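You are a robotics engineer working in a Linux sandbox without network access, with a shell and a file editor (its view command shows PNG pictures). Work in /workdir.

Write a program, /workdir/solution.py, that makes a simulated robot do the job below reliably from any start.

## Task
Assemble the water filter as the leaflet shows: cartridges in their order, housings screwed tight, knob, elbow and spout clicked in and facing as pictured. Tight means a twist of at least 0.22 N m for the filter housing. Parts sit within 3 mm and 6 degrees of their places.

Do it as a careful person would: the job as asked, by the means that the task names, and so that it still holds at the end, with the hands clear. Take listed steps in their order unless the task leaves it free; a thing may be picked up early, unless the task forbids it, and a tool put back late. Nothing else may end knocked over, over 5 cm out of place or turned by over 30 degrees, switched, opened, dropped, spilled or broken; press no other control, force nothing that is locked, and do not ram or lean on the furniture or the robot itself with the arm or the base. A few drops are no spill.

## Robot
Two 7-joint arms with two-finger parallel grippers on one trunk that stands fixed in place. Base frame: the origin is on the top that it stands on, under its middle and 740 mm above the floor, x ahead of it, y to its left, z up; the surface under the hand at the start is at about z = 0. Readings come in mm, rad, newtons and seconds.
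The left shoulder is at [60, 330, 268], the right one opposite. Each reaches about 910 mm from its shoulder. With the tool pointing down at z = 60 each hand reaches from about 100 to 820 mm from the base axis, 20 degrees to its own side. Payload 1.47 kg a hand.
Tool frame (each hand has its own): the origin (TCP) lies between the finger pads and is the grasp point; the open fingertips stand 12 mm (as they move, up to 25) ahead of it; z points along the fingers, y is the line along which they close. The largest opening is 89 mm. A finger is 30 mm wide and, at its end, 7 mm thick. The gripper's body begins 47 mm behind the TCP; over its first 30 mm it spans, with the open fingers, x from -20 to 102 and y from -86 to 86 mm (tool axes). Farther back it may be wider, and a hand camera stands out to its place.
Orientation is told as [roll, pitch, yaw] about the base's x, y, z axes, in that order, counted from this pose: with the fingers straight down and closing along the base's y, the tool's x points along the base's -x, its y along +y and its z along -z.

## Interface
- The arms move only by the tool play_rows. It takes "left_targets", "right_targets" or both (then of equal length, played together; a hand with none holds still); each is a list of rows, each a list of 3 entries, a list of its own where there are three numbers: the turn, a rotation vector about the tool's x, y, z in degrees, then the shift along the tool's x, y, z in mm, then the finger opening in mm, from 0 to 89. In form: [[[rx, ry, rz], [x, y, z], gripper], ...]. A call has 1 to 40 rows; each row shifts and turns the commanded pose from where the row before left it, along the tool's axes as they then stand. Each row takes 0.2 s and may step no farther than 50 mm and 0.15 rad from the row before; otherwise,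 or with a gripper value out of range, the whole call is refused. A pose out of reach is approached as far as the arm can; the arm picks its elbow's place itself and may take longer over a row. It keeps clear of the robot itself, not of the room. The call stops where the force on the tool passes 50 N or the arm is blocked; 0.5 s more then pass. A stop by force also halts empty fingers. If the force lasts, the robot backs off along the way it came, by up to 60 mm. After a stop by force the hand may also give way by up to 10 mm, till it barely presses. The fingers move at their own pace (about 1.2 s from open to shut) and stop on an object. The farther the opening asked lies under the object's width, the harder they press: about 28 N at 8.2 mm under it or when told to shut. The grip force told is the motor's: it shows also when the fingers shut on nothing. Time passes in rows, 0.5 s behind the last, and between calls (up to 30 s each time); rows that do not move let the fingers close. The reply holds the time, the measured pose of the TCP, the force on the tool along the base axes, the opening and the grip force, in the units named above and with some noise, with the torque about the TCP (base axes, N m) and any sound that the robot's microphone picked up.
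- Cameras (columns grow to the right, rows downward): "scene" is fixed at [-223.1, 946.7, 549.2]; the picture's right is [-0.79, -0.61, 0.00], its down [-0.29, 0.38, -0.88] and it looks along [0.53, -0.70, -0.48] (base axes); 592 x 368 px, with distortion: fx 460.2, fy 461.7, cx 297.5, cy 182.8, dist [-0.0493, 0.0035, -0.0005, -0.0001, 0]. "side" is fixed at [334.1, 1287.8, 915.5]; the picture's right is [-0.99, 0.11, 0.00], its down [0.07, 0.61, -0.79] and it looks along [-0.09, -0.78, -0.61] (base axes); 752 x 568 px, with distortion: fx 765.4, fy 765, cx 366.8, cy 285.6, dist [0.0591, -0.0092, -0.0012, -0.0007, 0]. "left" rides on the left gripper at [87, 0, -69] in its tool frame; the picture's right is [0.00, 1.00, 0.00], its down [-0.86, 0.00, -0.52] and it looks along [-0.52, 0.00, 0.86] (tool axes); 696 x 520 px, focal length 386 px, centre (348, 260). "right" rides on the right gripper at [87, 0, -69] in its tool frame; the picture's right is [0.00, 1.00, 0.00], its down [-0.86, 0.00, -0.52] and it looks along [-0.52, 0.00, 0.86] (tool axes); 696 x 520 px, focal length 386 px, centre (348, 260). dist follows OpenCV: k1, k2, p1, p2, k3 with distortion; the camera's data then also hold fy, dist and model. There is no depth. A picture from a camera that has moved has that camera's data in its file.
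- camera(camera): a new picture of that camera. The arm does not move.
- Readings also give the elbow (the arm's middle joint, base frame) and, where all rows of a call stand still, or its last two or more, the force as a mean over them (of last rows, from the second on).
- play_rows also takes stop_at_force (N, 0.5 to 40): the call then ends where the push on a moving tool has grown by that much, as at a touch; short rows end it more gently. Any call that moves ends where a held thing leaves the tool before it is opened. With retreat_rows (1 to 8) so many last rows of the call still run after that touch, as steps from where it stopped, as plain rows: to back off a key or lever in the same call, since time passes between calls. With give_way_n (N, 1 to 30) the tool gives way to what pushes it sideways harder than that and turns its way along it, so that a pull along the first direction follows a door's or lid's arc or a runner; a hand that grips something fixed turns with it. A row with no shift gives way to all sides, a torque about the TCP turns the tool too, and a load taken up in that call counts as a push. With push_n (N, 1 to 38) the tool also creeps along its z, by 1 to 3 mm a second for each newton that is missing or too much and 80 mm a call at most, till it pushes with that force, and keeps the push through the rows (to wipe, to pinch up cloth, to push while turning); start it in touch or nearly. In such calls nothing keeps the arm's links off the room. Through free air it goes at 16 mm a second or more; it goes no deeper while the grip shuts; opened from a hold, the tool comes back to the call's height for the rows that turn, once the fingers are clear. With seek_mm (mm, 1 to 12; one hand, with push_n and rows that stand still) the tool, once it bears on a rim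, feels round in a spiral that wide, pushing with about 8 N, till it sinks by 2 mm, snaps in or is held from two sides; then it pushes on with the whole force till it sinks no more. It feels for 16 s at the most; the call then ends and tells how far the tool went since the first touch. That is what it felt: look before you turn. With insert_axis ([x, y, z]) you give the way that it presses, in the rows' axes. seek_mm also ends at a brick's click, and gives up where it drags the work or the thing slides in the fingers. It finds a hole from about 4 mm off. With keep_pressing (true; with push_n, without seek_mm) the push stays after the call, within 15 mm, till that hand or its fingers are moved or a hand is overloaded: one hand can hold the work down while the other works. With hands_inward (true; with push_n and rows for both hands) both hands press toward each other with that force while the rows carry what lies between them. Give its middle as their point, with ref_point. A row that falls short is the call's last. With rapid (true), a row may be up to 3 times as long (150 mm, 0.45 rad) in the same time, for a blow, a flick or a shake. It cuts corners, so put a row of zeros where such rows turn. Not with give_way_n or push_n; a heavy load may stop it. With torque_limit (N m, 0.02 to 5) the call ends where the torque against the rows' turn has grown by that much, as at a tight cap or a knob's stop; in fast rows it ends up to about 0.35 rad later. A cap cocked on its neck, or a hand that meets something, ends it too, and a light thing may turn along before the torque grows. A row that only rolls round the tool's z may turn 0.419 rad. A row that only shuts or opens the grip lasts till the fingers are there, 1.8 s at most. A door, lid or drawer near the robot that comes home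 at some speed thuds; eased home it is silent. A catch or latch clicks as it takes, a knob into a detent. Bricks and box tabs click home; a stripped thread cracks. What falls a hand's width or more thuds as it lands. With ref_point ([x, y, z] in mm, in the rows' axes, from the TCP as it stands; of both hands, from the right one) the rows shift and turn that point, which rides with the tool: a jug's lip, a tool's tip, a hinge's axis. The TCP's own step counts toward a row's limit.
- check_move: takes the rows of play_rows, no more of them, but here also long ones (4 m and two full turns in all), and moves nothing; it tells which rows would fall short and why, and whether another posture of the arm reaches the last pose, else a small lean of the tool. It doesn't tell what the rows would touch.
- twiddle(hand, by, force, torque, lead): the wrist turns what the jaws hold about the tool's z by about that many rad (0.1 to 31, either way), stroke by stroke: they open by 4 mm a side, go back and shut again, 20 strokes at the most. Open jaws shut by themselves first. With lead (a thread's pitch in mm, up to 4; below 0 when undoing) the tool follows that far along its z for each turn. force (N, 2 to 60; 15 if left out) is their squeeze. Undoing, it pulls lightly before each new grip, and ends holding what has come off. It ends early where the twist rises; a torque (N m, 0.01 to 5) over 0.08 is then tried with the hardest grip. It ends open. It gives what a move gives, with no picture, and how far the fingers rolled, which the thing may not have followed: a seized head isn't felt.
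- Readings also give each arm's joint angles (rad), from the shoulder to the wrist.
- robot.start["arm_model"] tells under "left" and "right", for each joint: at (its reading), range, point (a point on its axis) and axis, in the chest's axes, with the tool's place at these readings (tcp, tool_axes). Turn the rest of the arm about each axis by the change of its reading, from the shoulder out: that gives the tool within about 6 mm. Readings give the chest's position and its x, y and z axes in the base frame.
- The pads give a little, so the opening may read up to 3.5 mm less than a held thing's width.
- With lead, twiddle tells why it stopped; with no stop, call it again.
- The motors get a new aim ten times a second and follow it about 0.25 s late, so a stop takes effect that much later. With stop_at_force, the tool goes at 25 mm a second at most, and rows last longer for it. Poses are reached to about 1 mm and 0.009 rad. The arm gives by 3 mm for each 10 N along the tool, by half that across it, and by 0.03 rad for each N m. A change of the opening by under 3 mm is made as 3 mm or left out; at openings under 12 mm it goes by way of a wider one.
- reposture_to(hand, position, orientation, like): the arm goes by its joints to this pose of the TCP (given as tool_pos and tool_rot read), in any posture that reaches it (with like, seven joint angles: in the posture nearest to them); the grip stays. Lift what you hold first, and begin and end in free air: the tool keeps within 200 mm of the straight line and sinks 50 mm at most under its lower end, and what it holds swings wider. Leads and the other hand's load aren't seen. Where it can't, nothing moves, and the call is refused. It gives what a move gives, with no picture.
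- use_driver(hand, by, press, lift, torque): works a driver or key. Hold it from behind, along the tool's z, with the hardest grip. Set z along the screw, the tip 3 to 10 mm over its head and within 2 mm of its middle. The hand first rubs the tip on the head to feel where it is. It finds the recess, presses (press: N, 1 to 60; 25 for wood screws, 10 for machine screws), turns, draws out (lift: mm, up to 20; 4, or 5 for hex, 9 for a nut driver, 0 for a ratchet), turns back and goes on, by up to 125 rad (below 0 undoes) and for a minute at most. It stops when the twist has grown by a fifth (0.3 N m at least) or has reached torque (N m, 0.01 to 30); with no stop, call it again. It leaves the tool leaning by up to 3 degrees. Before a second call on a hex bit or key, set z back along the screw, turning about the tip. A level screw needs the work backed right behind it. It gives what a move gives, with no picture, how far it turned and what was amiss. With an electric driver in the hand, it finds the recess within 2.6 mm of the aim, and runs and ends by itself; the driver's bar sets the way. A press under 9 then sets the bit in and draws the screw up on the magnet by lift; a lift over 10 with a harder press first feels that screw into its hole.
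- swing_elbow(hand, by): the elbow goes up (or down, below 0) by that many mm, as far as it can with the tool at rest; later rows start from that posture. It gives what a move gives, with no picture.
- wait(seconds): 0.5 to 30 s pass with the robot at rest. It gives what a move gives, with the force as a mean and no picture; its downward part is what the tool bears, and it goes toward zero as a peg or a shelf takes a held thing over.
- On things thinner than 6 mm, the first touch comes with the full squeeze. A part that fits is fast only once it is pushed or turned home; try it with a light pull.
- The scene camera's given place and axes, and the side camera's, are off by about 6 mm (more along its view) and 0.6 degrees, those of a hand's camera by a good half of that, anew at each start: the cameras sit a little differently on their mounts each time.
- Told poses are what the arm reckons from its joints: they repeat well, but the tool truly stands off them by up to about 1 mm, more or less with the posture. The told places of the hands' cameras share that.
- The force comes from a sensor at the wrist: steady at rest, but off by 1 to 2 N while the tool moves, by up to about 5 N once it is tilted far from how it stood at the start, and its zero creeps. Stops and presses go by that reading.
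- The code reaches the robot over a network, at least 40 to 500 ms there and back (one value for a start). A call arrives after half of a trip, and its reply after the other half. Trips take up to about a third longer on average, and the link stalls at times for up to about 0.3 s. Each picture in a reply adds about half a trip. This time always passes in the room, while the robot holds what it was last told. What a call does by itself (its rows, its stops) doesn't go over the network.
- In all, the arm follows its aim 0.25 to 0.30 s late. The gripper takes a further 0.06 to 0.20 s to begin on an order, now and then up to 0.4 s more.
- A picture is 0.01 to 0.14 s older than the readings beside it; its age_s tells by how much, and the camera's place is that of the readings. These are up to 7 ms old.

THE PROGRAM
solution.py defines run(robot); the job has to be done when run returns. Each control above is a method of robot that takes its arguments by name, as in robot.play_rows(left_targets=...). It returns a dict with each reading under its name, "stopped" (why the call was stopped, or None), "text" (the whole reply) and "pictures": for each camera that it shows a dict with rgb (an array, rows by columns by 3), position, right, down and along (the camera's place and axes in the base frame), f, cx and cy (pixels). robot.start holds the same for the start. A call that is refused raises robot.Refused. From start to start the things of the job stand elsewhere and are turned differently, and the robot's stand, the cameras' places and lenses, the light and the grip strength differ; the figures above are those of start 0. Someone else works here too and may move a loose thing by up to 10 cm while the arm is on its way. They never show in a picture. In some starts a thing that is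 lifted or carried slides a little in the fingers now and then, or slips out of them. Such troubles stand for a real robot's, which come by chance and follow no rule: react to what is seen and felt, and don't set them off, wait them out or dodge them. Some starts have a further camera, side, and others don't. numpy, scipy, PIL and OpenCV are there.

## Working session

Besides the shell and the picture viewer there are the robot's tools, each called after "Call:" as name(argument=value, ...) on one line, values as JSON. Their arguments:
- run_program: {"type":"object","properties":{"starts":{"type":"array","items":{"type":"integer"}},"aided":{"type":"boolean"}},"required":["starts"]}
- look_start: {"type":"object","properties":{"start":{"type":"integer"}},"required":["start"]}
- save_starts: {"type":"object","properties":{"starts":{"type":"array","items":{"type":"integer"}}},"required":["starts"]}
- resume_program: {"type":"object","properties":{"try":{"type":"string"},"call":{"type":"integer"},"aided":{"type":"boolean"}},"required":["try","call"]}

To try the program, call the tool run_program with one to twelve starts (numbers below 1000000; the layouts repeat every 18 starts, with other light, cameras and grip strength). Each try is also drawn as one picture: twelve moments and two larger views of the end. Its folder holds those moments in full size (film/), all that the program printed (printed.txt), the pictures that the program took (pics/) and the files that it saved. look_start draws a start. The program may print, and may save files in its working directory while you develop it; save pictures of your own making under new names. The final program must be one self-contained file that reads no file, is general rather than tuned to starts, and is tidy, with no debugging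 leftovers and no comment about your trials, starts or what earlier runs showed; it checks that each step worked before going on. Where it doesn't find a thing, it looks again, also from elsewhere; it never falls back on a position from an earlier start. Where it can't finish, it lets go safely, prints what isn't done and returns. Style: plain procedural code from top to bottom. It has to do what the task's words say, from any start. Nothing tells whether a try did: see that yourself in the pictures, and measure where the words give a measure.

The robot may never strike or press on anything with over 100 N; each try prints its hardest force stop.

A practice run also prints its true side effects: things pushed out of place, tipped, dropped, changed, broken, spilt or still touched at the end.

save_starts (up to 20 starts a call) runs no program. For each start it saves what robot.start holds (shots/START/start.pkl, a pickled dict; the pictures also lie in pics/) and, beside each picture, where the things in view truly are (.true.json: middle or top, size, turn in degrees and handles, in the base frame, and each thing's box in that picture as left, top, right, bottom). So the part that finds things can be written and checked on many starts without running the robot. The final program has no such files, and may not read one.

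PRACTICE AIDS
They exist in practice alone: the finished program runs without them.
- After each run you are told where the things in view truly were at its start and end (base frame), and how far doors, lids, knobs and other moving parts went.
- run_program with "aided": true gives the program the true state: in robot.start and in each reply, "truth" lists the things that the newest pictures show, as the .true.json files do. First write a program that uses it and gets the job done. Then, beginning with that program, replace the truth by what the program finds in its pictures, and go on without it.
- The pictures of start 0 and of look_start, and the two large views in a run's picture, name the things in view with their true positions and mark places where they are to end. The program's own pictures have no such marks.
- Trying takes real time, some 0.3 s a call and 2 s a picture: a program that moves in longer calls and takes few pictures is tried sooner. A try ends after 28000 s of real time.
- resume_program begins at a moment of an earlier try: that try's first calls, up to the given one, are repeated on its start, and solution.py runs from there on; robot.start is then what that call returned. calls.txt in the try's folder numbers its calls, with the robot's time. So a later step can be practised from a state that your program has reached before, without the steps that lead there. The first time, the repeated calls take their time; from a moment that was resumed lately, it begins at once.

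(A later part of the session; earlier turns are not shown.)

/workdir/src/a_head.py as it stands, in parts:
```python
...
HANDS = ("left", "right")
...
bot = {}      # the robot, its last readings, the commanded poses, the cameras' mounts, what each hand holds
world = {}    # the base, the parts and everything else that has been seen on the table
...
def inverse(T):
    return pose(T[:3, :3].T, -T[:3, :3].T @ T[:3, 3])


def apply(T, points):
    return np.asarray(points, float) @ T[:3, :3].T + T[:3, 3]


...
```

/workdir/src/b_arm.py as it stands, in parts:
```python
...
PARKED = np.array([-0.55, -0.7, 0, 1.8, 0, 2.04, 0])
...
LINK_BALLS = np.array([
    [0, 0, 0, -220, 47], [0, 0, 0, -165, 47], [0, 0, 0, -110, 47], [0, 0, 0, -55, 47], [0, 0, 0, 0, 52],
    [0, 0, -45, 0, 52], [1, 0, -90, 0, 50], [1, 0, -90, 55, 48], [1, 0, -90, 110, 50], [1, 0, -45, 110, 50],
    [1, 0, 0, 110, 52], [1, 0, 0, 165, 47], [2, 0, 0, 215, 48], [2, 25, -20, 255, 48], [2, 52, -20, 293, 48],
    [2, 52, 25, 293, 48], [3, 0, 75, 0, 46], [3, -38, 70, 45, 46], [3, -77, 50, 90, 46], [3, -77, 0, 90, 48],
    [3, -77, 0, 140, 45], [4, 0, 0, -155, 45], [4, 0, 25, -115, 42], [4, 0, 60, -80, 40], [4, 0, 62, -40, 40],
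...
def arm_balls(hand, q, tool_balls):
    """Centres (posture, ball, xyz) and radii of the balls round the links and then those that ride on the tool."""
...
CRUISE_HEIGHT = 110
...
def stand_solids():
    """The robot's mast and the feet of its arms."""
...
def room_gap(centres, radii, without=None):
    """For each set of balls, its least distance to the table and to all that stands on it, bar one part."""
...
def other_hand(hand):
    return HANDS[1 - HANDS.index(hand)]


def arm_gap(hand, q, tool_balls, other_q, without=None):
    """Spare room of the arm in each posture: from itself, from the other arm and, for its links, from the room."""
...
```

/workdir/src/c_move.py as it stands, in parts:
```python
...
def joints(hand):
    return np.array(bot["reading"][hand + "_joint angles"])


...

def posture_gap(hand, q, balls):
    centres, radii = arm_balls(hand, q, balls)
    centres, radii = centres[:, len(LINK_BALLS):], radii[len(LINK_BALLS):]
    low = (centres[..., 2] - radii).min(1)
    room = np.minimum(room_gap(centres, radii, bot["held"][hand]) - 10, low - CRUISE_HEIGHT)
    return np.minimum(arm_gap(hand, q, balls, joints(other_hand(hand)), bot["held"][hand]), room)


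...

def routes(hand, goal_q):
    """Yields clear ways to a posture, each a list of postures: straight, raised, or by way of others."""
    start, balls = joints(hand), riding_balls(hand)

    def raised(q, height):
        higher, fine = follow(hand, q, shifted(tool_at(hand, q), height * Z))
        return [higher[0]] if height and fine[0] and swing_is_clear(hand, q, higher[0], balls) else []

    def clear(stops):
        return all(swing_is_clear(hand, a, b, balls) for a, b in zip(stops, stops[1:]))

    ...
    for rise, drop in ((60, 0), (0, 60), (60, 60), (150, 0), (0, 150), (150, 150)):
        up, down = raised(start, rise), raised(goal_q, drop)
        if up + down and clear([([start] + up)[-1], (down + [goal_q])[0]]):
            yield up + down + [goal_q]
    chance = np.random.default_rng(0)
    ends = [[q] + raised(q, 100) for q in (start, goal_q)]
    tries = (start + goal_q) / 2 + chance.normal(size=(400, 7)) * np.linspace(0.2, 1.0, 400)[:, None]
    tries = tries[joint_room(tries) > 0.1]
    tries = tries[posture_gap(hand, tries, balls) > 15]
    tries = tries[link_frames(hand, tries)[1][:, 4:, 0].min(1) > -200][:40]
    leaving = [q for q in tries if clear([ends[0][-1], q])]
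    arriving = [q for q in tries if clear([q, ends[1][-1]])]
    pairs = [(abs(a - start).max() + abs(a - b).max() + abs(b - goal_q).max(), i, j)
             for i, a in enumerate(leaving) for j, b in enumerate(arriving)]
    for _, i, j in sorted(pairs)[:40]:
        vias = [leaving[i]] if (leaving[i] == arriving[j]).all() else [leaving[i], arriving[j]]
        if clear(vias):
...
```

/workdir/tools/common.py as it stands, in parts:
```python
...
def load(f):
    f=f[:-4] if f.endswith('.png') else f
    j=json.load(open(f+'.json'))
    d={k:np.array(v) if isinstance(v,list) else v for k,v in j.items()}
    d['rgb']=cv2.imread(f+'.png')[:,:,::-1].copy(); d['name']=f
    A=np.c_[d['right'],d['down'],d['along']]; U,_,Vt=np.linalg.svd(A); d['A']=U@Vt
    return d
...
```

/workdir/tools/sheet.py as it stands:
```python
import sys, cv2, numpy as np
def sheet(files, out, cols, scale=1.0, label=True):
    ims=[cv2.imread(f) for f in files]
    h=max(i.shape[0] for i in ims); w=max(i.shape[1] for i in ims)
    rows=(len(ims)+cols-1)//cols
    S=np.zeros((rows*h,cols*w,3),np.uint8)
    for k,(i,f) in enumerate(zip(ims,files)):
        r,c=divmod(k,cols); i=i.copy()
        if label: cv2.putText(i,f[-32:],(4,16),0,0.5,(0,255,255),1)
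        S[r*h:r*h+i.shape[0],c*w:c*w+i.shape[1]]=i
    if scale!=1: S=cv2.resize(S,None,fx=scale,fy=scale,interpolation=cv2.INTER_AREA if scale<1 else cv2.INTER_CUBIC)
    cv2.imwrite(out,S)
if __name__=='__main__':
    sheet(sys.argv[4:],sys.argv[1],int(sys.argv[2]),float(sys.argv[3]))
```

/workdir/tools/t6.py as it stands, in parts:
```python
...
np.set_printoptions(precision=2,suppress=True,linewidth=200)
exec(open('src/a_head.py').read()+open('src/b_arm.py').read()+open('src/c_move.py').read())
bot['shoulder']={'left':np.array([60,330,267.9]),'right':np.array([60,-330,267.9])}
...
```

Call:
run_program(starts=[2,3,4,5,7,8,9,10,14,15], aided=true)

```text
start 2: the program ran to its end; ended at 136 s after 112 calls; force stops 0; side effects: none; picture: runs/015_start2/film.png
truly, at the start (base frame, mm): filter base middle [298.0, 52.0, 29.0], turned -92.0 degrees; sealing ring middle [360.0, 333.0, 13.0], turned 99.0 degrees; sediment cartridge middle [213.0, 412.0, 43.0], turned 33.0 degrees; cartridge cap middle [427.0, 102.0, 6.0], turned 121.0 degrees; sealing ring middle [442.0, 346.0, 13.0], turned 99.0 degrees; carbon cartridge middle [493.0, 119.0, 43.0], turned -7.0 degrees; cartridge cap middle [134.0, 240.0, 6.0], turned 120.0 degrees; sealing ring middle [524.0, 359.0, 13.0], turned 99.0 degrees; mineral cartridge middle [499.0, 426.0, 43.0], turned 30.0 degrees; cartridge cap middle [450.0, -26.0, 6.0], turned 116.0 degrees; drip cup middle [415.0, -118.0, 10.0], turned 170.0 degrees; filter housing middle [119.0, -67.0, 26.0], turned 140.0 degrees; filter housing middle [150.0, -220.0, 26.0], turned 78.0 degrees; filter housing middle [480.0, -217.0, 26.0], turned -165.0 degrees; filter spout middle [373.0, -277.0, 88.0], turned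 -90.0 degrees; inlet elbow middle [389.0, -336.0, 8.0], turned 152.0 degrees
truly, at the end (base frame, mm): filter base middle [298.0, 52.0, 29.0], turned -92.0 degrees; sealing ring middle [360.0, 333.0, 13.0], turned 99.0 degrees; sediment cartridge middle [213.0, 412.0, 43.0], turned 33.0 degrees; cartridge cap middle [427.0, 102.0, 6.0], turned 121.0 degrees; sealing ring middle [442.0, 346.0, 13.0], turned 99.0 degrees; carbon cartridge middle [493.0, 119.0, 43.0], turned -7.0 degrees; cartridge cap middle [134.0, 240.0, 6.0], turned 120.0 degrees; sealing ring middle [524.0, 359.0, 13.0], turned 99.0 degrees; mineral cartridge middle [499.0, 426.0, 43.0], turned 30.0 degrees; cartridge cap middle [450.0, -26.0, 6.0], turned 116.0 degrees; drip cup middle [415.0, -118.0, 10.0], turned 170.0 degrees; filter housing middle [119.0, -67.0, 26.0], turned 140.0 degrees; filter housing middle [150.0, -220.0, 26.0], turned 78.0 degrees; filter housing middle [480.0, -217.0, 26.0], turned -165.0 degrees; filter spout middle [373.0, -277.0, 88.0], turned -90.0 degrees; inlet elbow middle [389.0, -336.0, 8.0], turned 152.0 degrees

start 3: the program ran to its end; ended at 133 s after 112 calls; force stops 0; side effects: none; picture: runs/015_start3/film.png
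truly, at the start (base frame, mm): filter base middle [308.0, 50.0, 29.0], turned -93.0 degrees; sealing ring middle [286.0, 349.0, 13.0], turned 100.0 degrees; sediment cartridge middle [191.0, 109.0, 43.0], turned 131.0 degrees; cartridge cap middle [466.0, 277.0, 6.0], turned 158.0 degrees; sealing ring middle [368.0, 364.0, 13.0], turned 100.0 degrees; carbon cartridge middle [570.0, 323.0, 43.0], turned 116.0 degrees; cartridge cap middle [148.0, 219.0, 6.0], turned -50.0 degrees; sealing ring middle [450.0, 378.0, 13.0], turned 100.0 degrees; mineral cartridge middle [190.0, 371.0, 43.0], turned -171.0 degrees; cartridge cap middle [169.0, 5.0, 6.0], turned 105.0 degrees; drip cup middle [196.0, -85.0, 10.0], turned 101.0 degrees; filter housing middle [311.0, -200.0, 26.0], turned -44.0 degrees; filter housing middle [496.0, -269.0, 26.0], turned -79.0 degrees; filter housing middle [468.0, -41.0, 26.0], turned 47.0 degrees; filter spout middle [300.0, -313.0, 88.0], turned -93.0 degrees; inlet elbow middle [380.0, -162.0, 8.0], turned -103.0 degrees
truly, at the end (base frame, mm): filter base middle [308.0, 50.0, 29.0], turned -93.0 degrees; sealing ring middle [286.0, 349.0, 13.0], turned 100.0 degrees; sediment cartridge middle [191.0, 109.0, 43.0], turned 131.0 degrees; cartridge cap middle [466.0, 277.0, 6.0], turned 158.0 degrees; sealing ring middle [368.0, 364.0, 13.0], turned 100.0 degrees; carbon cartridge middle [570.0, 323.0, 43.0], turned 116.0 degrees; cartridge cap middle [148.0, 219.0, 6.0], turned -50.0 degrees; sealing ring middle [450.0, 378.0, 13.0], turned 100.0 degrees; mineral cartridge middle [190.0, 371.0, 43.0], turned -171.0 degrees; cartridge cap middle [169.0, 5.0, 6.0], turned 105.0 degrees; drip cup middle [196.0, -85.0, 10.0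], turned 101.0 degrees; filter housing middle [311.0, -200.0, 26.0], turned -44.0 degrees; filter housing middle [496.0, -269.0, 26.0], turned -79.0 degrees; filter housing middle [468.0, -41.0, 26.0], turned 47.0 degrees; filter spout middle [300.0, -313.0, 88.0], turned -93.0 degrees; inlet elbow middle [380.0, -162.0, 8.0], turned -103.0 degrees

start 4: the program ran to its end; ended at 138 s after 110 calls; force stops 0; side effects: none; picture: runs/015_start4/film.png
truly, at the start (base frame, mm): filter base middle [271.0, -71.0, 29.0], turned -93.0 degrees; sealing ring middle [210.0, 187.0, 13.0], turned 93.0 degrees; sediment cartridge middle [497.0, 265.0, 43.0], turned -51.0 degrees; cartridge cap middle [385.0, 281.0, 6.0], turned 173.0 degrees; sealing ring middle [292.0, 192.0, 13.0], turned 93.0 degrees; carbon cartridge middle [146.0, 44.0, 43.0], turned 162.0 degrees; cartridge cap middle [463.0, 168.0, 6.0], turned -142.0 degrees; sealing ring middle [375.0, 197.0, 13.0], turned 93.0 degrees; mineral cartridge middle [127.0, 134.0, 43.0], turned -131.0 degrees; cartridge cap middle [261.0, -333.0, 6.0], turned -40.0 degrees; drip cup middle [137.0, -77.0, 10.0], turned -127.0 degrees; filter housing middle [40.0, -209.0, 26.0], turned 34.0 degrees; filter housing middle [424.0, -93.0, 26.0], turned -24.0 degrees; filter housing middle [349.0, -350.0, 26.0], turned 91.0 degrees; filter spout middle [288.0, -452.0, 88.0], turned -94.0 degrees; inlet elbow middle [421.0, -244.0, 8.0], turned -36.0 degrees
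truly, at the end (base frame, mm): filter base middle [271.0, -71.0, 29.0], turned -93.0 degrees; sealing ring middle [210.0, 187.0, 13.0], turned 93.0 degrees; sediment cartridge middle [497.0, 265.0, 43.0], turned -51.0 degrees; cartridge cap middle [385.0, 281.0, 6.0], turned 173.0 degrees; sealing ring middle [292.0, 192.0, 13.0], turned 93.0 degrees; carbon cartridge middle [146.0, 44.0, 43.0], turned 162.0 degrees; cartridge cap middle [463.0, 168.0, 6.0], turned -142.0 degrees; sealing ring middle [375.0, 197.0, 13.0], turned 93.0 degrees; mineral cartridge middle [127.0, 134.0, 43.0], turned -131.0 degrees; cartridge cap middle [261.0, -333.0, 6.0], turned -40.0 degrees; drip cup middle [137.0, -77.0, 10.0], turned -127.0 degrees; filter housing middle [40.0, -209.0, 26.0], turned 34.0 degrees; filter housing middle [424.0, -93.0, 26.0], turned -24.0 degrees; filter housing middle [349.0, -350.0, 26.0], turned 91.0 degrees; filter spout middle [288.0, -452.0, 88.0], turned -94.0 degrees; inlet elbow middle [421.0, -244.0, 8.0], turned -36.0 degrees

start 5: the program ran to its end; ended at 170 s after 117 calls; force stops 0; side effects: none; picture: runs/015_start5/film.png
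truly, at the start (base frame, mm): filter base middle [285.0, 207.0, 29.0], turned -89.0 degrees; sealing ring middle [186.0, 480.0, 13.0], turned 82.0 degrees; sediment cartridge middle [161.0, 248.0, 43.0], turned 72.0 degrees; cartridge cap middle [401.0, 76.0, 6.0], turned 146.0 degrees; sealing ring middle [268.0, 469.0, 13.0], turned 82.0 degrees; carbon cartridge middle [535.0, 460.0, 43.0], turned 158.0 degrees; cartridge cap middle [440.0, 247.0, 6.0], turned 2.0 degrees; sealing ring middle [350.0, 458.0, 13.0], turned 82.0 degrees; mineral cartridge middle [403.0, 354.0, 43.0], turned 16.0 degrees; cartridge cap middle [474.0, 349.0, 6.0], turned -158.0 degrees; drip cup middle [474.0, 180.0, 10.0], turned 54.0 degrees; filter housing middle [448.0, -21.0, 26.0], turned 88.0 degrees; filter housing middle [342.0, -13.0, 50.0], turned 81.0 degrees; filter housing middle [137.0, 54.0, 26.0], turned 77.0 degrees; filter spout middle [395.0, -132.0, 88.0], turned -83.0 degrees; inlet elbow middle [194.0, -126.0, 8.0], turned 61.0 degrees
truly, at the end (base frame, mm): filter base middle [285.0, 207.0, 29.0], turned -89.0 degrees; sealing ring middle [186.0, 480.0, 13.0], turned 82.0 degrees; sediment cartridge middle [161.0, 248.0, 43.0], turned 72.0 degrees; cartridge cap middle [401.0, 76.0, 6.0], turned 146.0 degrees; sealing ring middle [268.0, 469.0, 13.0], turned 82.0 degrees; carbon cartridge middle [535.0, 460.0, 43.0], turned 158.0 degrees; cartridge cap middle [440.0, 247.0, 6.0], turned 2.0 degrees; sealing ring middle [350.0, 458.0, 13.0], turned 82.0 degrees; mineral cartridge middle [403.0, 354.0, 43.0], turned 16.0 degrees; cartridge cap middle [474.0, 349.0, 6.0], turned -158.0 degrees; drip cup middle [474.0, 180.0, 10.0], turned 54.0 degrees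; filter housing middle [448.0, -21.0, 26.0], turned 88.0 degrees; filter housing middle [342.0, -13.0, 50.0], turned 81.0 degrees; filter housing middle [137.0, 54.0, 26.0], turned 77.0 degrees; filter spout middle [395.0, -132.0, 88.0], turned -83.0 degrees; inlet elbow middle [194.0, -126.0, 8.0], turned 61.0 degrees

start 7: the program ran to its end; ended at 185 s after 119 calls; force stops 0; side effects: none; picture: runs/015_start7/film.png
truly, at the start (base frame, mm): filter base middle [295.0, 345.0, 29.0], turned -90.0 degrees; sealing ring middle [205.0, 642.0, 13.0], turned 90.0 degrees; sediment cartridge middle [446.0, 728.0, 43.0], turned -179.0 degrees; cartridge cap middle [533.0, 674.0, 6.0], turned -86.0 degrees; sealing ring middle [288.0, 642.0, 13.0], turned 90.0 degrees; carbon cartridge middle [109.0, 670.0, 43.0], turned -136.0 degrees; cartridge cap middle [181.0, 476.0, 6.0], turned -28.0 degrees; sealing ring middle [371.0, 642.0, 13.0], turned 90.0 degrees; mineral cartridge middle [347.0, 756.0, 43.0], turned -53.0 degrees; cartridge cap middle [449.0, 546.0, 6.0], turned 1.0 degrees; drip cup middle [169.0, 185.0, 10.0], turned 87.0 degrees; filter housing middle [128.0, -22.0, 26.0], turned 133.0 degrees; filter housing middle [54.0, 175.0, 26.0], turned 134.0 degrees; filter housing middle [439.0, 396.0, 26.0], turned -31.0 degrees; filter spout middle [388.0, 88.0, 88.0], turned -77.0 degrees; inlet elbow middle [481.0, 123.0, 8.0], turned 45.0 degrees
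truly, at the end (base frame, mm): filter base middle [295.0, 345.0, 29.0], turned -90.0 degrees; sealing ring middle [205.0, 642.0, 13.0], turned 90.0 degrees; sediment cartridge middle [446.0, 728.0, 43.0], turned -179.0 degrees; cartridge cap middle [533.0, 674.0, 6.0], turned -86.0 degrees; sealing ring middle [288.0, 642.0, 13.0], turned 90.0 degrees; carbon cartridge middle [109.0, 670.0, 43.0], turned -136.0 degrees; cartridge cap middle [181.0, 476.0, 6.0], turned -28.0 degrees; sealing ring middle [371.0, 642.0, 13.0], turned 90.0 degrees; mineral cartridge middle [347.0, 756.0, 43.0], turned -53.0 degrees; cartridge cap middle [449.0, 546.0, 6.0], turned 1.0 degrees; drip cup middle [169.0, 185.0, 10.0], turned 87.0 degrees; filter housing middle [128.0, -22.0, 26.0], turned 133.0 degrees; filter housing middle [54.0, 175.0, 26.0], turned 134.0 degrees; filter housing middle [439.0, 396.0, 26.0], turned -31.0 degrees; filter spout middle [388.0, 88.0, 88.0], turned -77.0 degrees; inlet elbow middle [481.0, 123.0, 8.0], turned 45.0 degrees

start 8: the program ran to its end; ended at 136 s after 112 calls; force stops 0; side effects: none; picture: runs/015_start8/film.png
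truly, at the start (base frame, mm): filter base middle [304.0, 216.0, 29.0], turned -91.0 degrees; sealing ring middle [148.0, 505.0, 13.0], turned 129.0 degrees; sediment cartridge middle [515.0, 578.0, 43.0], turned -24.0 degrees; cartridge cap middle [362.0, 462.0, 6.0], turned -27.0 degrees; sealing ring middle [213.0, 557.0, 13.0], turned 129.0 degrees; carbon cartridge middle [114.0, 432.0, 43.0], turned 26.0 degrees; cartridge cap middle [435.0, 437.0, 6.0], turned 72.0 degrees; sealing ring middle [277.0, 609.0, 13.0], turned 129.0 degrees; mineral cartridge middle [408.0, 327.0, 43.0], turned -177.0 degrees; cartridge cap middle [186.0, 279.0, 6.0], turned 76.0 degrees; drip cup middle [463.0, 63.0, 10.0], turned 4.0 degrees; filter housing middle [85.0, 114.0, 26.0], turned -92.0 degrees; filter housing middle [442.0, 209.0, 26.0], turned -161.0 degrees; filter housing middle [487.0, -71.0, 26.0], turned -55.0 degrees; filter spout middle [371.0, -91.0, 88.0], turned -92.0 degrees; inlet elbow middle [182.0, 130.0, 8.0], turned -60.0 degrees
truly, at the end (base frame, mm): filter base middle [304.0, 216.0, 29.0], turned -91.0 degrees; sealing ring middle [148.0, 505.0, 13.0], turned 129.0 degrees; sediment cartridge middle [515.0, 578.0, 43.0], turned -24.0 degrees; cartridge cap middle [362.0, 462.0, 6.0], turned -27.0 degrees; sealing ring middle [213.0, 557.0, 13.0], turned 129.0 degrees; carbon cartridge middle [114.0, 432.0, 43.0], turned 26.0 degrees; cartridge cap middle [435.0, 437.0, 6.0], turned 72.0 degrees; sealing ring middle [277.0, 609.0, 13.0], turned 129.0 degrees; mineral cartridge middle [408.0, 327.0, 43.0], turned -177.0 degrees; cartridge cap middle [186.0, 279.0, 6.0], turned 76.0 degrees; drip cup middle [463.0, 63.0, 10.0], turned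 4.0 degrees; filter housing middle [85.0, 114.0, 26.0], turned -92.0 degrees; filter housing middle [442.0, 209.0, 26.0], turned -161.0 degrees; filter housing middle [487.0, -71.0, 26.0], turned -55.0 degrees; filter spout middle [371.0, -91.0, 88.0], turned -92.0 degrees; inlet elbow middle [182.0, 130.0, 8.0], turned -60.0 degrees

start 9: the program crashed; ended at 104 s after 76 calls; force stops 1, the hardest at 50 N; side effects: wf stand tipped; picture: runs/015_start9/film.png
truly, at the start (base frame, mm): filter base middle [314.0, 138.0, 29.0], turned -87.0 degrees; sealing ring middle [286.0, 482.0, 13.0], turned 81.0 degrees; sediment cartridge middle [435.0, 314.0, 43.0], turned 175.0 degrees; cartridge cap middle [127.0, 247.0, 6.0], turned -166.0 degrees; sealing ring middle [368.0, 469.0, 13.0], turned 81.0 degrees; carbon cartridge middle [485.0, 288.0, 43.0], turned -86.0 degrees; cartridge cap middle [217.0, 370.0, 6.0], turned 114.0 degrees; sealing ring middle [450.0, 456.0, 13.0], turned 81.0 degrees; mineral cartridge middle [179.0, 571.0, 43.0], turned 58.0 degrees; cartridge cap middle [455.0, 382.0, 6.0], turned -53.0 degrees; drip cup middle [470.0, 17.0, 10.0], turned -164.0 degrees; filter housing middle [277.0, -93.0, 50.0], turned 100.0 degrees; filter housing middle [139.0, -18.0, 26.0], turned 32.0 degrees; filter housing middle [490.0, -120.0, 26.0], turned 6.0 degrees; filter spout middle [363.0, -170.0, 88.0], turned -91.0 degrees; inlet elbow middle [270.0, -237.0, 8.0], turned 91.0 degrees
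truly, at the end (base frame, mm): filter base middle [314.0, 138.0, 29.0], turned -87.0 degrees; sealing ring middle [286.0, 482.0, 13.0], turned 81.0 degrees; sediment cartridge middle [435.0, 314.0, 43.0], turned 175.0 degrees; cartridge cap middle [127.0, 247.0, 6.0], turned -166.0 degrees; sealing ring middle [368.0, 469.0, 13.0], turned 81.0 degrees; carbon cartridge middle [485.0, 288.0, 43.0], turned -86.0 degrees; cartridge cap middle [217.0, 370.0, 6.0], turned 114.0 degrees; sealing ring middle [450.0, 456.0, 13.0], turned 81.0 degrees; mineral cartridge middle [179.0, 571.0, 43.0], turned 58.0 degrees; cartridge cap middle [455.0, 382.0, 6.0], turned -53.0 degrees; drip cup middle [470.0, 17.0, 10.0], turned -164.0 degrees; filter housing middle [277.0, -93.0, 50.0], turned 100.0 degrees; filter housing middle [139.0, -18.0, 26.0], turned 32.0 degrees; filter housing middle [490.0, -120.0, 26.0], turned 6.0 degrees; filter spout middle [375.0, -275.0, 29.0], turned -12.0 degrees; inlet elbow middle [270.0, -237.0, 8.0], turned 91.0 degrees
] ('right', array([ 369.5, -129.1,  429.7]), 0) t 11.9 cpu 0.1
survey [370 130 430] ('left', array([369.8, 129.3, 430.3]), 135) t 19.1 cpu 0.2
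survey [370 390 430] ('left', array([370.2, 389.3, 430.6]), -135) t 22.6 cpu 0.2
survey [370 650 430] ('left', array([369.2, 649.7, 430.1]), -135) t 25.6 cpu 0.2
survey [600. 538. 430.] ('left', array([599.9, 537.5, 430.2]), -135) t 28.4 cpu 0.3
survey [600. 273. 430.] ('left', array([599.3, 273.2, 430.2]), 180) t 31.1 cpu 0.3
survey [600.   3. 430.] ('left', array([600. ,   3.1, 430.3]), 135) t 35.4 cpu 0.3
survey [130.   3. 430.] ('left', array([130.1,   2.5, 430.1]), 45) t 38.8 cpu 0.4
survey [130. 273. 430.] ('left', array([130.3, 273.3, 430.7]), 45) t 41.6 cpu 0.4
survey [130. 538. 430.] ('left', array([129.5, 537.9, 430.3]), 90) t 45.9 cpu 0.5
cal [314. 138. 340.] ('left', array([314.2, 137.9, 340.3]), 20) t 49.9 cpu 0.5
cal [314. 138. 380.] ('left', array([313.3, 137.3, 380.2]), -110) t 60.2 cpu 0.5
cal [314. 138. 340.] ('left', array([313.5, 137.6, 339.5]), -160) t 63.1 cpu 0.6
cal [314. 138. 380.] ('left', array([313.9, 137.8, 379.8]), 110) t 68.9 cpu 0.6
survey [ 600. -262.  430.] ('right', array([ 599.4, -261.9,  430. ]), 180) t 74.5 cpu 0.7
survey [ 130. -262.  430.] ('right', array([ 129.6, -262.5,  430.4]), -45) t 80.3 cpu 0.7
cal [314. 138. 340.] ('right', array([314.3, 138. , 339.6]), -20) t 83.8 cpu 0.7
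cal [314. 138. 380.] ('right', array([313.6, 137. , 380.1]), -70) t 86.6 cpu 0.8
cal [314. 138. 340.] ('right', array([313. , 137.8, 340. ]), -160) t 92.5 cpu 0.8
cal [314. 138. 380.] ('right', array([314.1, 138.1, 379.9]), 110) t 96.1 cpu 0.8
Traceback (most recent call last):
  File "solution.py", line 603, in run
    ok = bring(hand, q, G)
  File "solution.py", line 469, in bring
    return travel(hand, q, goal)
  File "solution.py", line 447, in travel
    swing(hand, q, goal)
    ~~~~~^^^^^^^^^^^^^^^
  File "solution.py", line 428, in swing
    return swing(hand, q, goal)
  File "solution.py", line 436, in swing
    raise Trouble(f"the {hand} arm was stopped: {bot['reading']['stopped']}")
<run_path>.Trouble: the left arm was stopped: stopped (left hand): the force on the tool passed its limit at 50 N (the readings are from after the stop); the commanded pose is now the measured one

start 10: the program ran to its end; ended at 160 s after 110 calls; force stops 0; side effects: none; picture: runs/015_start10/film.png
truly, at the start (base frame, mm): filter base middle [312.0, 169.0, 29.0], turned -92.0 degrees; sealing ring middle [281.0, 432.0, 13.0], turned 74.0 degrees; sediment cartridge middle [533.0, 526.0, 43.0], turned -157.0 degrees; cartridge cap middle [458.0, 226.0, 6.0], turned -105.0 degrees; sealing ring middle [361.0, 410.0, 13.0], turned 74.0 degrees; carbon cartridge middle [159.0, 344.0, 43.0], turned -61.0 degrees; cartridge cap middle [116.0, 167.0, 6.0], turned 21.0 degrees; sealing ring middle [441.0, 387.0, 13.0], turned 74.0 degrees; mineral cartridge middle [190.0, 412.0, 43.0], turned 135.0 degrees; cartridge cap middle [151.0, 51.0, 6.0], turned 0.0 degrees; drip cup middle [483.0, -120.0, 10.0], turned 12.0 degrees; filter housing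 middle [431.0, 86.0, 26.0], turned 76.0 degrees; filter housing middle [572.0, -178.0, 26.0], turned -108.0 degrees; filter housing middle [147.0, -134.0, 26.0], turned 20.0 degrees; filter spout middle [373.0, -177.0, 88.0], turned -90.0 degrees; inlet elbow middle [152.0, 44.0, 19.0], turned -162.0 degrees
truly, at the end (base frame, mm): filter base middle [312.0, 169.0, 29.0], turned -92.0 degrees; sealing ring middle [281.0, 432.0, 13.0], turned 74.0 degrees; sediment cartridge middle [533.0, 526.0, 43.0], turned -157.0 degrees; cartridge cap middle [458.0, 226.0, 6.0], turned -105.0 degrees; sealing ring middle [361.0, 410.0, 13.0], turned 74.0 degrees; carbon cartridge middle [159.0, 344.0, 43.0], turned -61.0 degrees; cartridge cap middle [116.0, 167.0, 6.0], turned 21.0 degrees; sealing ring middle [441.0, 387.0, 13.0], turned 74.0 degrees; mineral cartridge middle [190.0, 412.0, 43.0], turned 135.0 degrees; cartridge cap middle [151.0, 51.0, 6.0], turned 0.0 degrees; drip cup middle [483.0, -120.0, 10.0], turned 12.0 degrees; filter housing middle [431.0, 86.0, 26.0], turned 76.0 degrees; filter housing middle [658.0, -109.0, 26.0], turned -67.0 degrees; filter housing middle [147.0, -134.0, 26.0], turned 20.0 degrees; filter spout middle [373.0, -177.0, 88.0], turned -90.0 degrees; inlet elbow middle [152.0, 44.0, 19.0], turned -162.0 degrees

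start 14: the program ran to its end; ended at 127 s after 109 calls; force stops 0; side effects: none; picture: runs/015_start14/film.png
truly, at the start (base frame, mm): filter base middle [295.0, -5.0, 29.0], turned -90.0 degrees; sealing ring middle [258.0, 283.0, 13.0], turned 92.0 degrees; sediment cartridge middle [406.0, 137.0, 43.0], turned -138.0 degrees; cartridge cap middle [359.0, 437.0, 6.0], turned -75.0 degrees; sealing ring middle [341.0, 285.0, 13.0], turned 92.0 degrees; carbon cartridge middle [155.0, -37.0, 43.0], turned 38.0 degrees; cartridge cap middle [439.0, 77.0, 6.0], turned 100.0 degrees; sealing ring middle [424.0, 288.0, 13.0], turned 92.0 degrees; mineral cartridge middle [98.0, 29.0, 43.0], turned -138.0 degrees; cartridge cap middle [430.0, 196.0, 6.0], turned 87.0 degrees; drip cup middle [475.0, -182.0, 10.0], turned 137.0 degrees; filter housing middle [243.0, -238.0, 26.0], turned 10.0 degrees; filter housing middle [463.0, -62.0, 26.0], turned 98.0 degrees; filter housing middle [380.0, -232.0, 26.0], turned 66.0 degrees; filter spout middle [351.0, -353.0, 88.0], turned -91.0 degrees; inlet elbow middle [512.0, -275.0, 8.0], turned -24.0 degrees
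truly, at the end (base frame, mm): filter base middle [295.0, -5.0, 29.0], turned -90.0 degrees; sealing ring middle [258.0, 283.0, 13.0], turned 92.0 degrees; sediment cartridge middle [415.0, 135.0, 15.0], turned -109.0 degrees; cartridge cap middle [359.0, 437.0, 6.0], turned -75.0 degrees; sealing ring middle [341.0, 285.0, 13.0], turned 92.0 degrees; carbon cartridge middle [155.0, -37.0, 43.0], turned 38.0 degrees; cartridge cap middle [439.0, 77.0, 6.0], turned 100.0 degrees; sealing ring middle [424.0, 288.0, 13.0], turned 92.0 degrees; mineral cartridge middle [98.0, 29.0, 43.0], turned -138.0 degrees; cartridge cap middle [430.0, 196.0, 6.0], turned 87.0 degrees; drip cup middle [475.0, -182.0, 10.0], turned 137.0 degrees; filter housing middle [243.0, -238.0, 26.0], turned 10.0 degrees; filter housing middle [463.0, -62.0, 26.0], turned 98.0 degrees; filter housing middle [380.0, -232.0, 26.0], turned 66.0 degrees; filter spout middle [351.0, -353.0, 88.0], turned -91.0 degrees; inlet elbow middle [512.0, -275.0, 8.0], turned -24.0 degrees

start 15: the program ran to its end; ended at 137 s after 108 calls; force stops 0; side effects: none; picture: runs/015_start15/film.png
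truly, at the start (base frame, mm): filter base middle [287.0, 335.0, 29.0], turned -92.0 degrees; sealing ring middle [262.0, 654.0, 13.0], turned 85.0 degrees; sediment cartridge middle [140.0, 626.0, 43.0], turned 71.0 degrees; cartridge cap middle [116.0, 510.0, 6.0], turned -78.0 degrees; sealing ring middle [345.0, 646.0, 13.0], turned 85.0 degrees; carbon cartridge middle [444.0, 562.0, 43.0], turned -29.0 degrees; cartridge cap middle [321.0, 734.0, 6.0], turned 135.0 degrees; sealing ring middle [427.0, 639.0, 13.0], turned 85.0 degrees; mineral cartridge middle [143.0, 407.0, 43.0], turned -22.0 degrees; cartridge cap middle [454.0, 189.0, 6.0], turned -119.0 degrees; drip cup middle [402.0, 419.0, 10.0], turned 67.0 degrees; filter housing middle [446.0, 303.0, 26.0], turned 104.0 degrees; filter housing middle [46.0, 144.0, 26.0], turned -180.0 degrees; filter housing middle [548.0, 50.0, 26.0], turned 166.0 degrees; filter spout middle [394.0, 86.0, 88.0], turned -79.0 degrees; inlet elbow middle [548.0, -25.0, 8.0], turned -161.0 degrees
truly, at the end (base frame, mm): filter base middle [287.0, 335.0, 29.0], turned -92.0 degrees; sealing ring middle [262.0, 654.0, 13.0], turned 85.0 degrees; sediment cartridge middle [140.0, 626.0, 43.0], turned 71.0 degrees; cartridge cap middle [116.0, 510.0, 6.0], turned -78.0 degrees; sealing ring middle [345.0, 646.0, 13.0], turned 85.0 degrees; carbon cartridge middle [444.0, 562.0, 43.0], turned -29.0 degrees; cartridge cap middle [321.0, 734.0, 6.0], turned 135.0 degrees; sealing ring middle [427.0, 639.0, 13.0], turned 85.0 degrees; mineral cartridge middle [143.0, 407.0, 43.0], turned -22.0 degrees; cartridge cap middle [454.0, 189.0, 6.0], turned -119.0 degrees; drip cup middle [402.0, 419.0, 10.0], turned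 67.0 degrees; filter housing middle [446.0, 303.0, 26.0], turned 104.0 degrees; filter housing middle [46.0, 144.0, 26.0], turned -180.0 degrees; filter housing middle [548.0, 50.0, 26.0], turned 166.0 degrees; filter spout middle [394.0, 86.0, 88.0], turned -79.0 degrees; inlet elbow middle [548.0, -25.0, 8.0], turned -161.0 degrees
```

```bash
cd /workdir; grep -c REFUSED runs/015_start*/printed.txt; grep -h "False\|None\|no hover" runs/015_start*/printed.txt | cut -c1-150
```

```text
runs/015_start10/printed.txt:0
runs/015_start14/printed.txt:0
runs/015_start15/printed.txt:0
runs/015_start2/printed.txt:0
runs/015_start3/printed.txt:0
runs/015_start4/printed.txt:0
runs/015_start5/printed.txt:0
runs/015_start7/printed.txt:0
runs/015_start8/printed.txt:5
runs/015_start9/printed.txt:0
no hover carbon cartridge
no hover mineral cartridge
no hover inlet elbow
no hover filter housing
cartridge cap [186. 279.  81.] left False t 124.8 cpu 1.5
no hover carbon cartridge
```

```bash
cd /workdir; tail -6 runs/015_start9/calls.txt; ls runs/015_start9/film; python tools/sheet.py view/a.png 2 1.0 runs/015_start9/film/1[01]*.png; python - <<'E'
import pickle,numpy as np
L=pickle.load(open('runs/015_start9/log.pkl','rb'))
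v=L['views'][-1]; print(v['joints'],v['call'],[ (t['name'],t['centre']) for t in v['truth'] if 'spout' in t['name']])
E
```

```text
71 96.1 s play_rows
72 96.2 s camera
73 98.7 s reposture_to
74 100.9 s reposture_to
75 102.7 s reposture_to
76 104.3 s reposture_to
00_0s.png
01_12s.png
02_18s.png
03_30s.png
04_41s.png
05_52s.png
06_58s.png
07_69s.png
08_80s.png
09_92s.png
10_99s.png
11_104s.png
{'left': array([-0.525, -0.702, -0.01 ,  1.803, -0.009,  2.037,  0.012]), 'right': array([ 1.253,  0.777,  0.061,  0.796, -0.382,  2.004,  2.442])} 72 [('filter spout', [363.0, -170.0, 88.0])]
```

View /workdir/view/a.png

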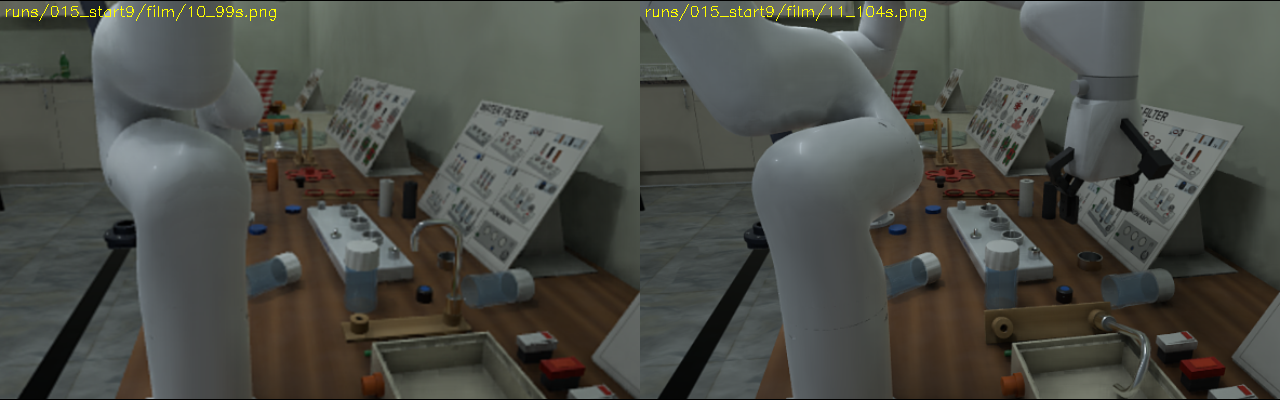

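```bash
cd /workdir; python - <<'E'
s=open('src/c_move.py').read()
a=s.index('def posture_gap'); b=s.index('def routes')
s=s[:a]+'''def posture_gaps(hand, q, balls):
    """For each posture, the spare room of the arm, that of the tool, and the tool's height over the cruising level."""
    centres, radii = arm_balls(hand, q, balls)
    centres, radii = centres[:, len(LINK_BALLS):], radii[len(LINK_BALLS):]
    return np.c_[arm_gap(hand, q, balls, joints(other_hand(hand)), bot["held"][hand]),
                 room_gap(centres, radii, bot["held"][hand]) - 20, (centres[..., 2] - radii).min(1) - CRUISE_HEIGHT]


def swing_is_clear(hand, a, b, balls):
    """Whether the joints can go straight from a to b with room to spare, or else with no less than at the ends."""
    share = np.linspace(0, 1, 3 + int(abs(b - a).max() / 0.04))[:, None]
    gaps = posture_gaps(hand, a + share * (b - a), balls)
    return (gaps > np.minimum(10, gaps[0] + share * (gaps[-1] - gaps[0]) - 3)).all()


'''+s[b:]
s=s.replace("tries[posture_gap(hand, tries, balls) > 15]","tries[posture_gaps(hand, tries, balls).min(1) > 15]")
open('src/c_move.py','w').write(s)
E
cat > tools/ds.py <<'E'
import sys,glob,pickle,time,os,json
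import numpy as np
np.set_printoptions(precision=2,suppress=True,linewidth=200)
for f in sorted(glob.glob('/workdir/src/[a-z]_*.py')): exec(compile(open(f).read(),f,'exec'))
def loadrun(d):
    L=pickle.load(open(d+'/log.pkl','rb'))
    files=sorted(f for f in glob.glob(d+'/pics/*.png') if not os.path.basename(f).startswith('000_'))
    by={int(os.path.basename(f).split('_')[0]):f for f in files}
    for k,v in enumerate(L['views']):
        f=files[k] if len(files)==len(L['views']) else by[v['call']]
        v['rgb']=cv2.imread(f)[:,:,::-1].copy(); v['file']=f
    return L
def fresh():
    bot.update(held={h:None for h in HANDS},grip={h:89 for h in HANDS},mount={h:np.eye(4) for h in HANDS},shoulder={'left':np.array([60,330,267.9]),'right':np.array([60,-330,267.9])},
      reading={'left_joint angles':PARKED,'right_joint angles':PARKED,'left_finger_gap':89,'right_finger_gap':89})
    world.clear(); world.update(parts=[],fixed=stand_solids(),walls=np.array([[-400.0,-560],[680,560]]))
def gam(i,g=0.65): return (255*(np.clip(i,0,255)/255.)**g).astype(np.uint8)
def sheet(ims,cols,out='view/a.png',scale=1):
    h=max(i.shape[0] for i in ims); w=max(i.shape[1] for i in ims)
    ims=[np.pad(i if i.ndim==3 else np.dstack([i]*3),((0,h-i.shape[0]),(0,w-i.shape[1]),(0,0))) for i in ims]
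    ims+=[ims[0]*0]*(-len(ims)%cols)
    S=np.vstack([np.hstack(ims[i:i+cols]) for i in range(0,len(ims),cols)])
    if scale!=1: S=cv2.resize(S,None,fx=scale,fy=scale,interpolation=cv2.INTER_AREA if scale<1 else cv2.INTER_CUBIC)
    cv2.imwrite('/workdir/'+out,S[:,:,::-1])
RUNS=['/workdir/runs/013_start0']+sorted(glob.glob('/workdir/runs/015_start*'),key=lambda s:int(s.split('start')[-1]))
def truth0(L):
    T={}
    for v in L['views']:
        if v['tag'] in('survey','cal'):
            for t in v['truth']: T[(t['name'],tuple(np.round(np.array(t['centre'])/4)))]=t
    out=[]
    for t in T.values():
        if not any(o['name']==t['name'] and np.linalg.norm(np.subtract(o['centre'],t['centre']))<5 for o in out): out.append(t)
    return out
E
python - <<'E'
exec(open('/workdir/tools/ds.py').read())
ims=[]
for d in RUNS[:9]:
    L=loadrun(d); v=[v for v in L['views'] if v['tag']=='cal'][1]; ims.append(v['rgb'])
sheet(ims,3,scale=0.8)
E
```

```text
(no output)
```

View /workdir/view/a.png

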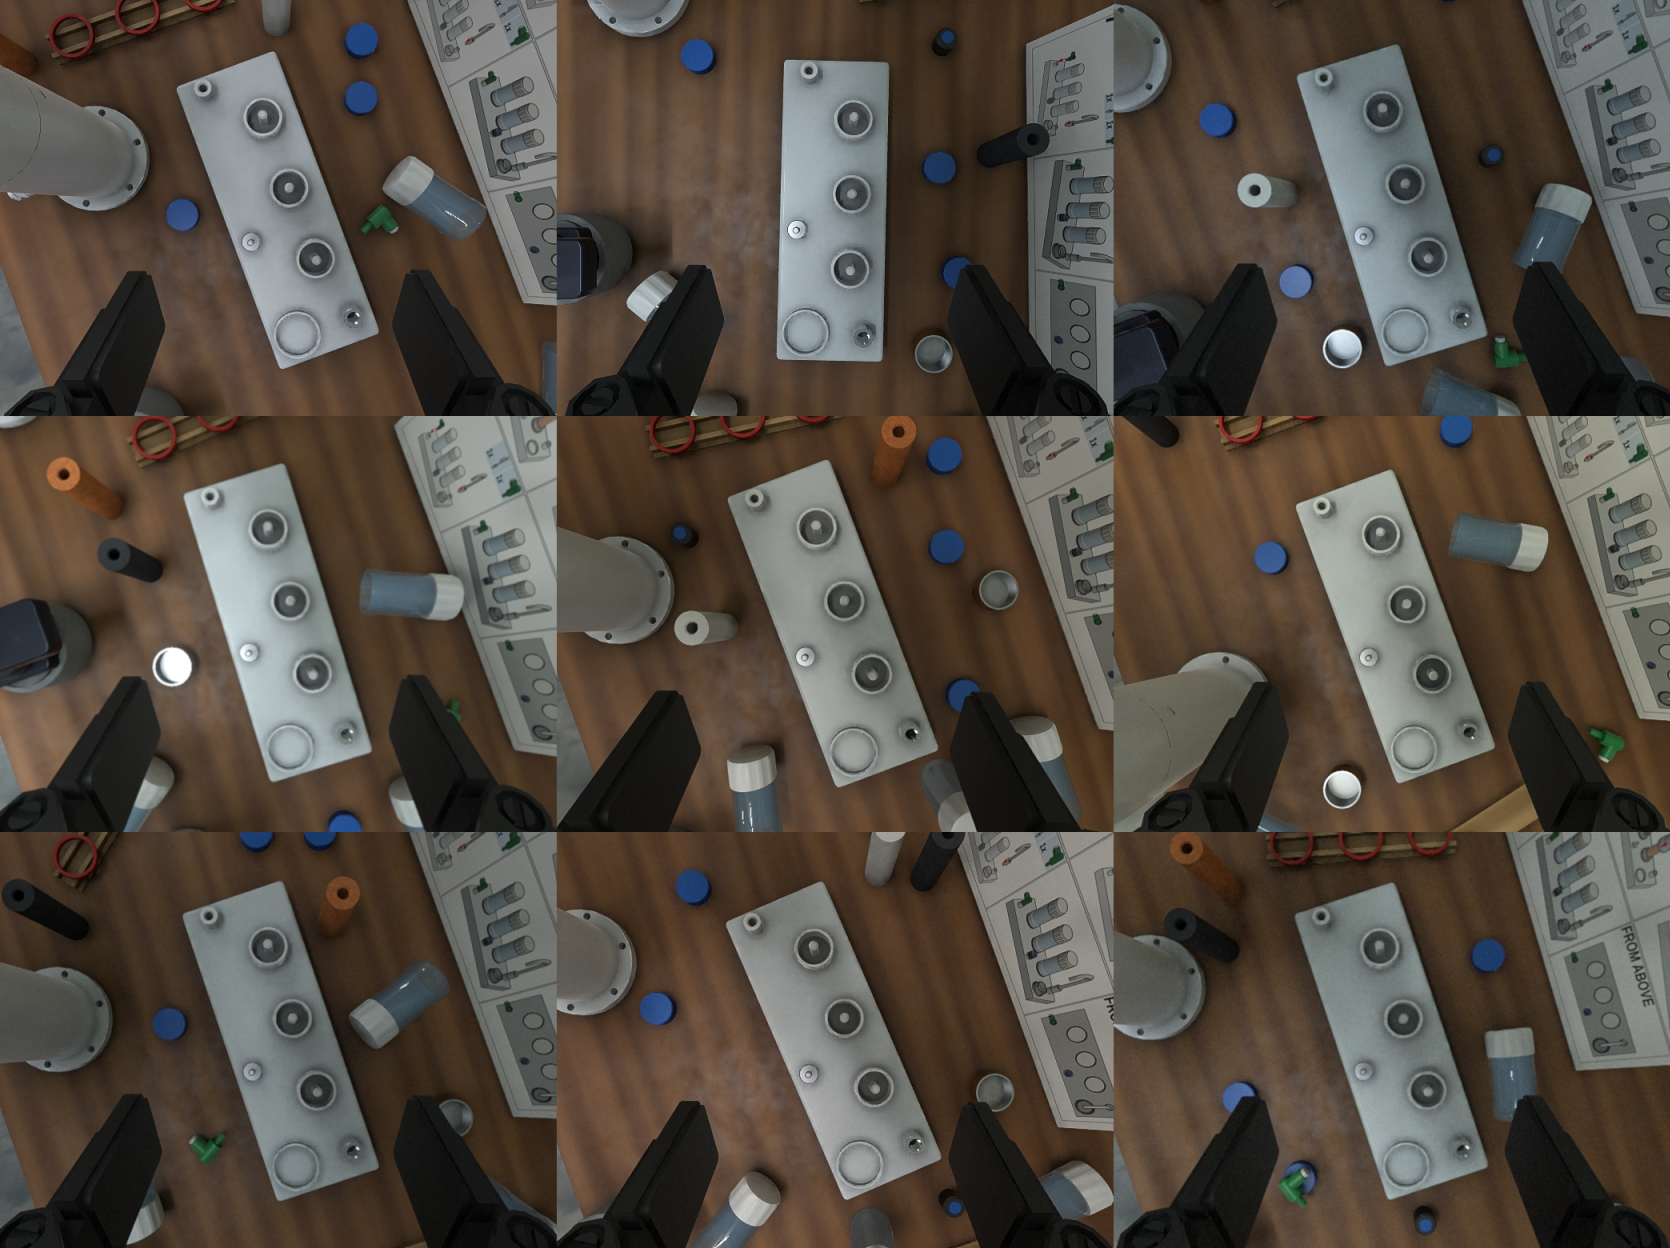

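```bash
cd /workdir; cat > tools/col.py <<'E'
exec(open('/workdir/tools/ds.py').read())
def px(v,P):
    q=apply(inverse(v['told']),P); return v['f']*q[...,:2]/q[...,2:]+v['centre']
def feat(c):
    c=np.log(np.asarray(c,float)+4); return np.stack([c[...,0]-c[...,1],c[...,2]-c[...,1],c.mean(-1)],-1)
for d in RUNS:
    L=loadrun(d); T=truth0(L); b=[t for t in T if 'base' in t['name']][0]['centre']
    for h in HANDS:
        tab=[];wh=[]
        for v in L['views']:
            if v['hand']!=h: continue
            F=feat(v['rgb'][::4,::4]).reshape(-1,3); m=(F[:,0]>0.15)&(F[:,1]<-0.1)
            tab.append(np.median(F[m],0))
            if v['tag']=='cal':
                u=px(v,np.array([[b[0]-20,b[1]+60,32]]))[0].astype(int); wh.append(np.median(feat(v['rgb'][u[1]-6:u[1]+6,u[0]-6:u[0]+6]).reshape(-1,3),0))
        tab=np.array(tab); w=np.median(wh,0)
        print(d[-7:],h[0],'table',np.median(tab,0),'sd',tab.std(0),'white',w,np.std(wh,0),'diff',np.median(tab,0)-w)
E
python tools/col.py
```

```text
_start0 l table [ 0.28 -0.28  4.07] sd [0.01 0.02 0.06] white [-0.05  0.03  5.12] [0.   0.01 0.14] diff [ 0.33 -0.31 -1.05]
_start0 r table [ 0.29 -0.24  4.18] sd [0.01 0.02 0.09] white [-0.04  0.04  5.1 ] [0.   0.   0.07] diff [ 0.32 -0.28 -0.93]
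_start2 l table [ 0.26 -0.28  4.05] sd [0.01 0.01 0.07] white [-0.08  0.03  5.11] [0.01 0.01 0.17] diff [ 0.33 -0.32 -1.06]
_start2 r table [ 0.26 -0.3   4.06] sd [0.01 0.02 0.11] white [-0.07  0.02  5.09] [0.   0.   0.07] diff [ 0.33 -0.32 -1.04]
_start3 l table [ 0.23 -0.27  3.99] sd [0.01 0.02 0.06] white [-0.1   0.04  5.06] [0.01 0.01 0.17] diff [ 0.33 -0.31 -1.07]
_start3 r table [ 0.22 -0.27  4.03] sd [0.01 0.02 0.1 ] white [-0.11  0.05  4.99] [0.01 0.   0.07] diff [ 0.33 -0.31 -0.96]
_start4 l table [ 0.26 -0.3   4.21] sd [0.01 0.02 0.08] white [-0.07  0.01  5.27] [0.   0.01 0.11] diff [ 0.33 -0.31 -1.06]
_start4 r table [ 0.27 -0.32  4.09] sd [0.01 0.02 0.08] white [-0.06  0.    5.12] [0.   0.   0.09] diff [ 0.33 -0.32 -1.03]
_start5 l table [ 0.31 -0.36  4.03] sd [0.01 0.02 0.08] white [-0.03 -0.03  5.07] [0.01 0.02 0.17] diff [ 0.34 -0.33 -1.04]
_start5 r table [ 0.3  -0.34  3.99] sd [0.01 0.02 0.11] white [-0.03 -0.03  4.95] [0.   0.01 0.12] diff [ 0.33 -0.31 -0.96]
_start7 l table [ 0.29 -0.37  4.1 ] sd [0.01 0.02 0.07] white [-0.04 -0.05  5.08] [0.01 0.02 0.2 ] diff [ 0.33 -0.33 -0.98]
_start7 r table [ 0.28 -0.36  4.18] sd [0.01 0.02 0.07] white [-0.04 -0.06  5.04] [0.   0.01 0.06] diff [ 0.33 -0.3  -0.85]
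_start8 l table [ 0.26 -0.31  3.98] sd [0.01 0.02 0.08] white [-0.07  0.01  4.97] [0.01 0.01 0.12] diff [ 0.33 -0.31 -0.98]
_start8 r table [ 0.26 -0.25  4.11] sd [0.01 0.02 0.08] white [-0.06  0.03  5.08] [0.   0.   0.08] diff [ 0.33 -0.29 -0.97]
_start9 l table [ 0.32 -0.33  4.11] sd [0.01 0.02 0.08] white [-0.02 -0.01  5.05] [0.01 0.01 0.11] diff [ 0.34 -0.32 -0.93]
_start9 r table [ 0.25 -0.31  4.08] sd [0.01 0.02 0.09] white [-0.08  0.    5.04] [0.01 0.   0.06] diff [ 0.33 -0.31 -0.96]
start10 l table [ 0.25 -0.31  4.09] sd [0.01 0.02 0.07] white [-0.08 -0.01  4.99] [0.01 0.01 0.12] diff [ 0.33 -0.31 -0.89]
start10 r table [ 0.3  -0.31  4.11] sd [0.01 0.02 0.1 ] white [-0.02 -0.01  5.13] [0.01 0.01 0.14] diff [ 0.32 -0.3  -1.03]
start14 l table [ 0.3  -0.29  3.99] sd [0.01 0.01 0.03] white [-0.03  0.03  5.03] [0.01 0.01 0.13] diff [ 0.34 -0.32 -1.04]
start14 r table [ 0.22 -0.21  4.07] sd [0.01 0.02 0.13] white [-0.11  0.09  5.12] [0.   0.   0.07] diff [ 0.33 -0.3  -1.05]
start15 l table [ 0.26 -0.34  3.94] sd [0.01 0.01 0.07] white [-0.08 -0.01  4.92] [0.01 0.02 0.2 ] diff [ 0.34 -0.33 -0.98]
start15 r table [ 0.28 -0.32  3.97] sd [0.01 0.02 0.09] white [-0.05 -0.01  4.93] [0.   0.   0.02] diff [ 0.33 -0.31 -0.95]
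```

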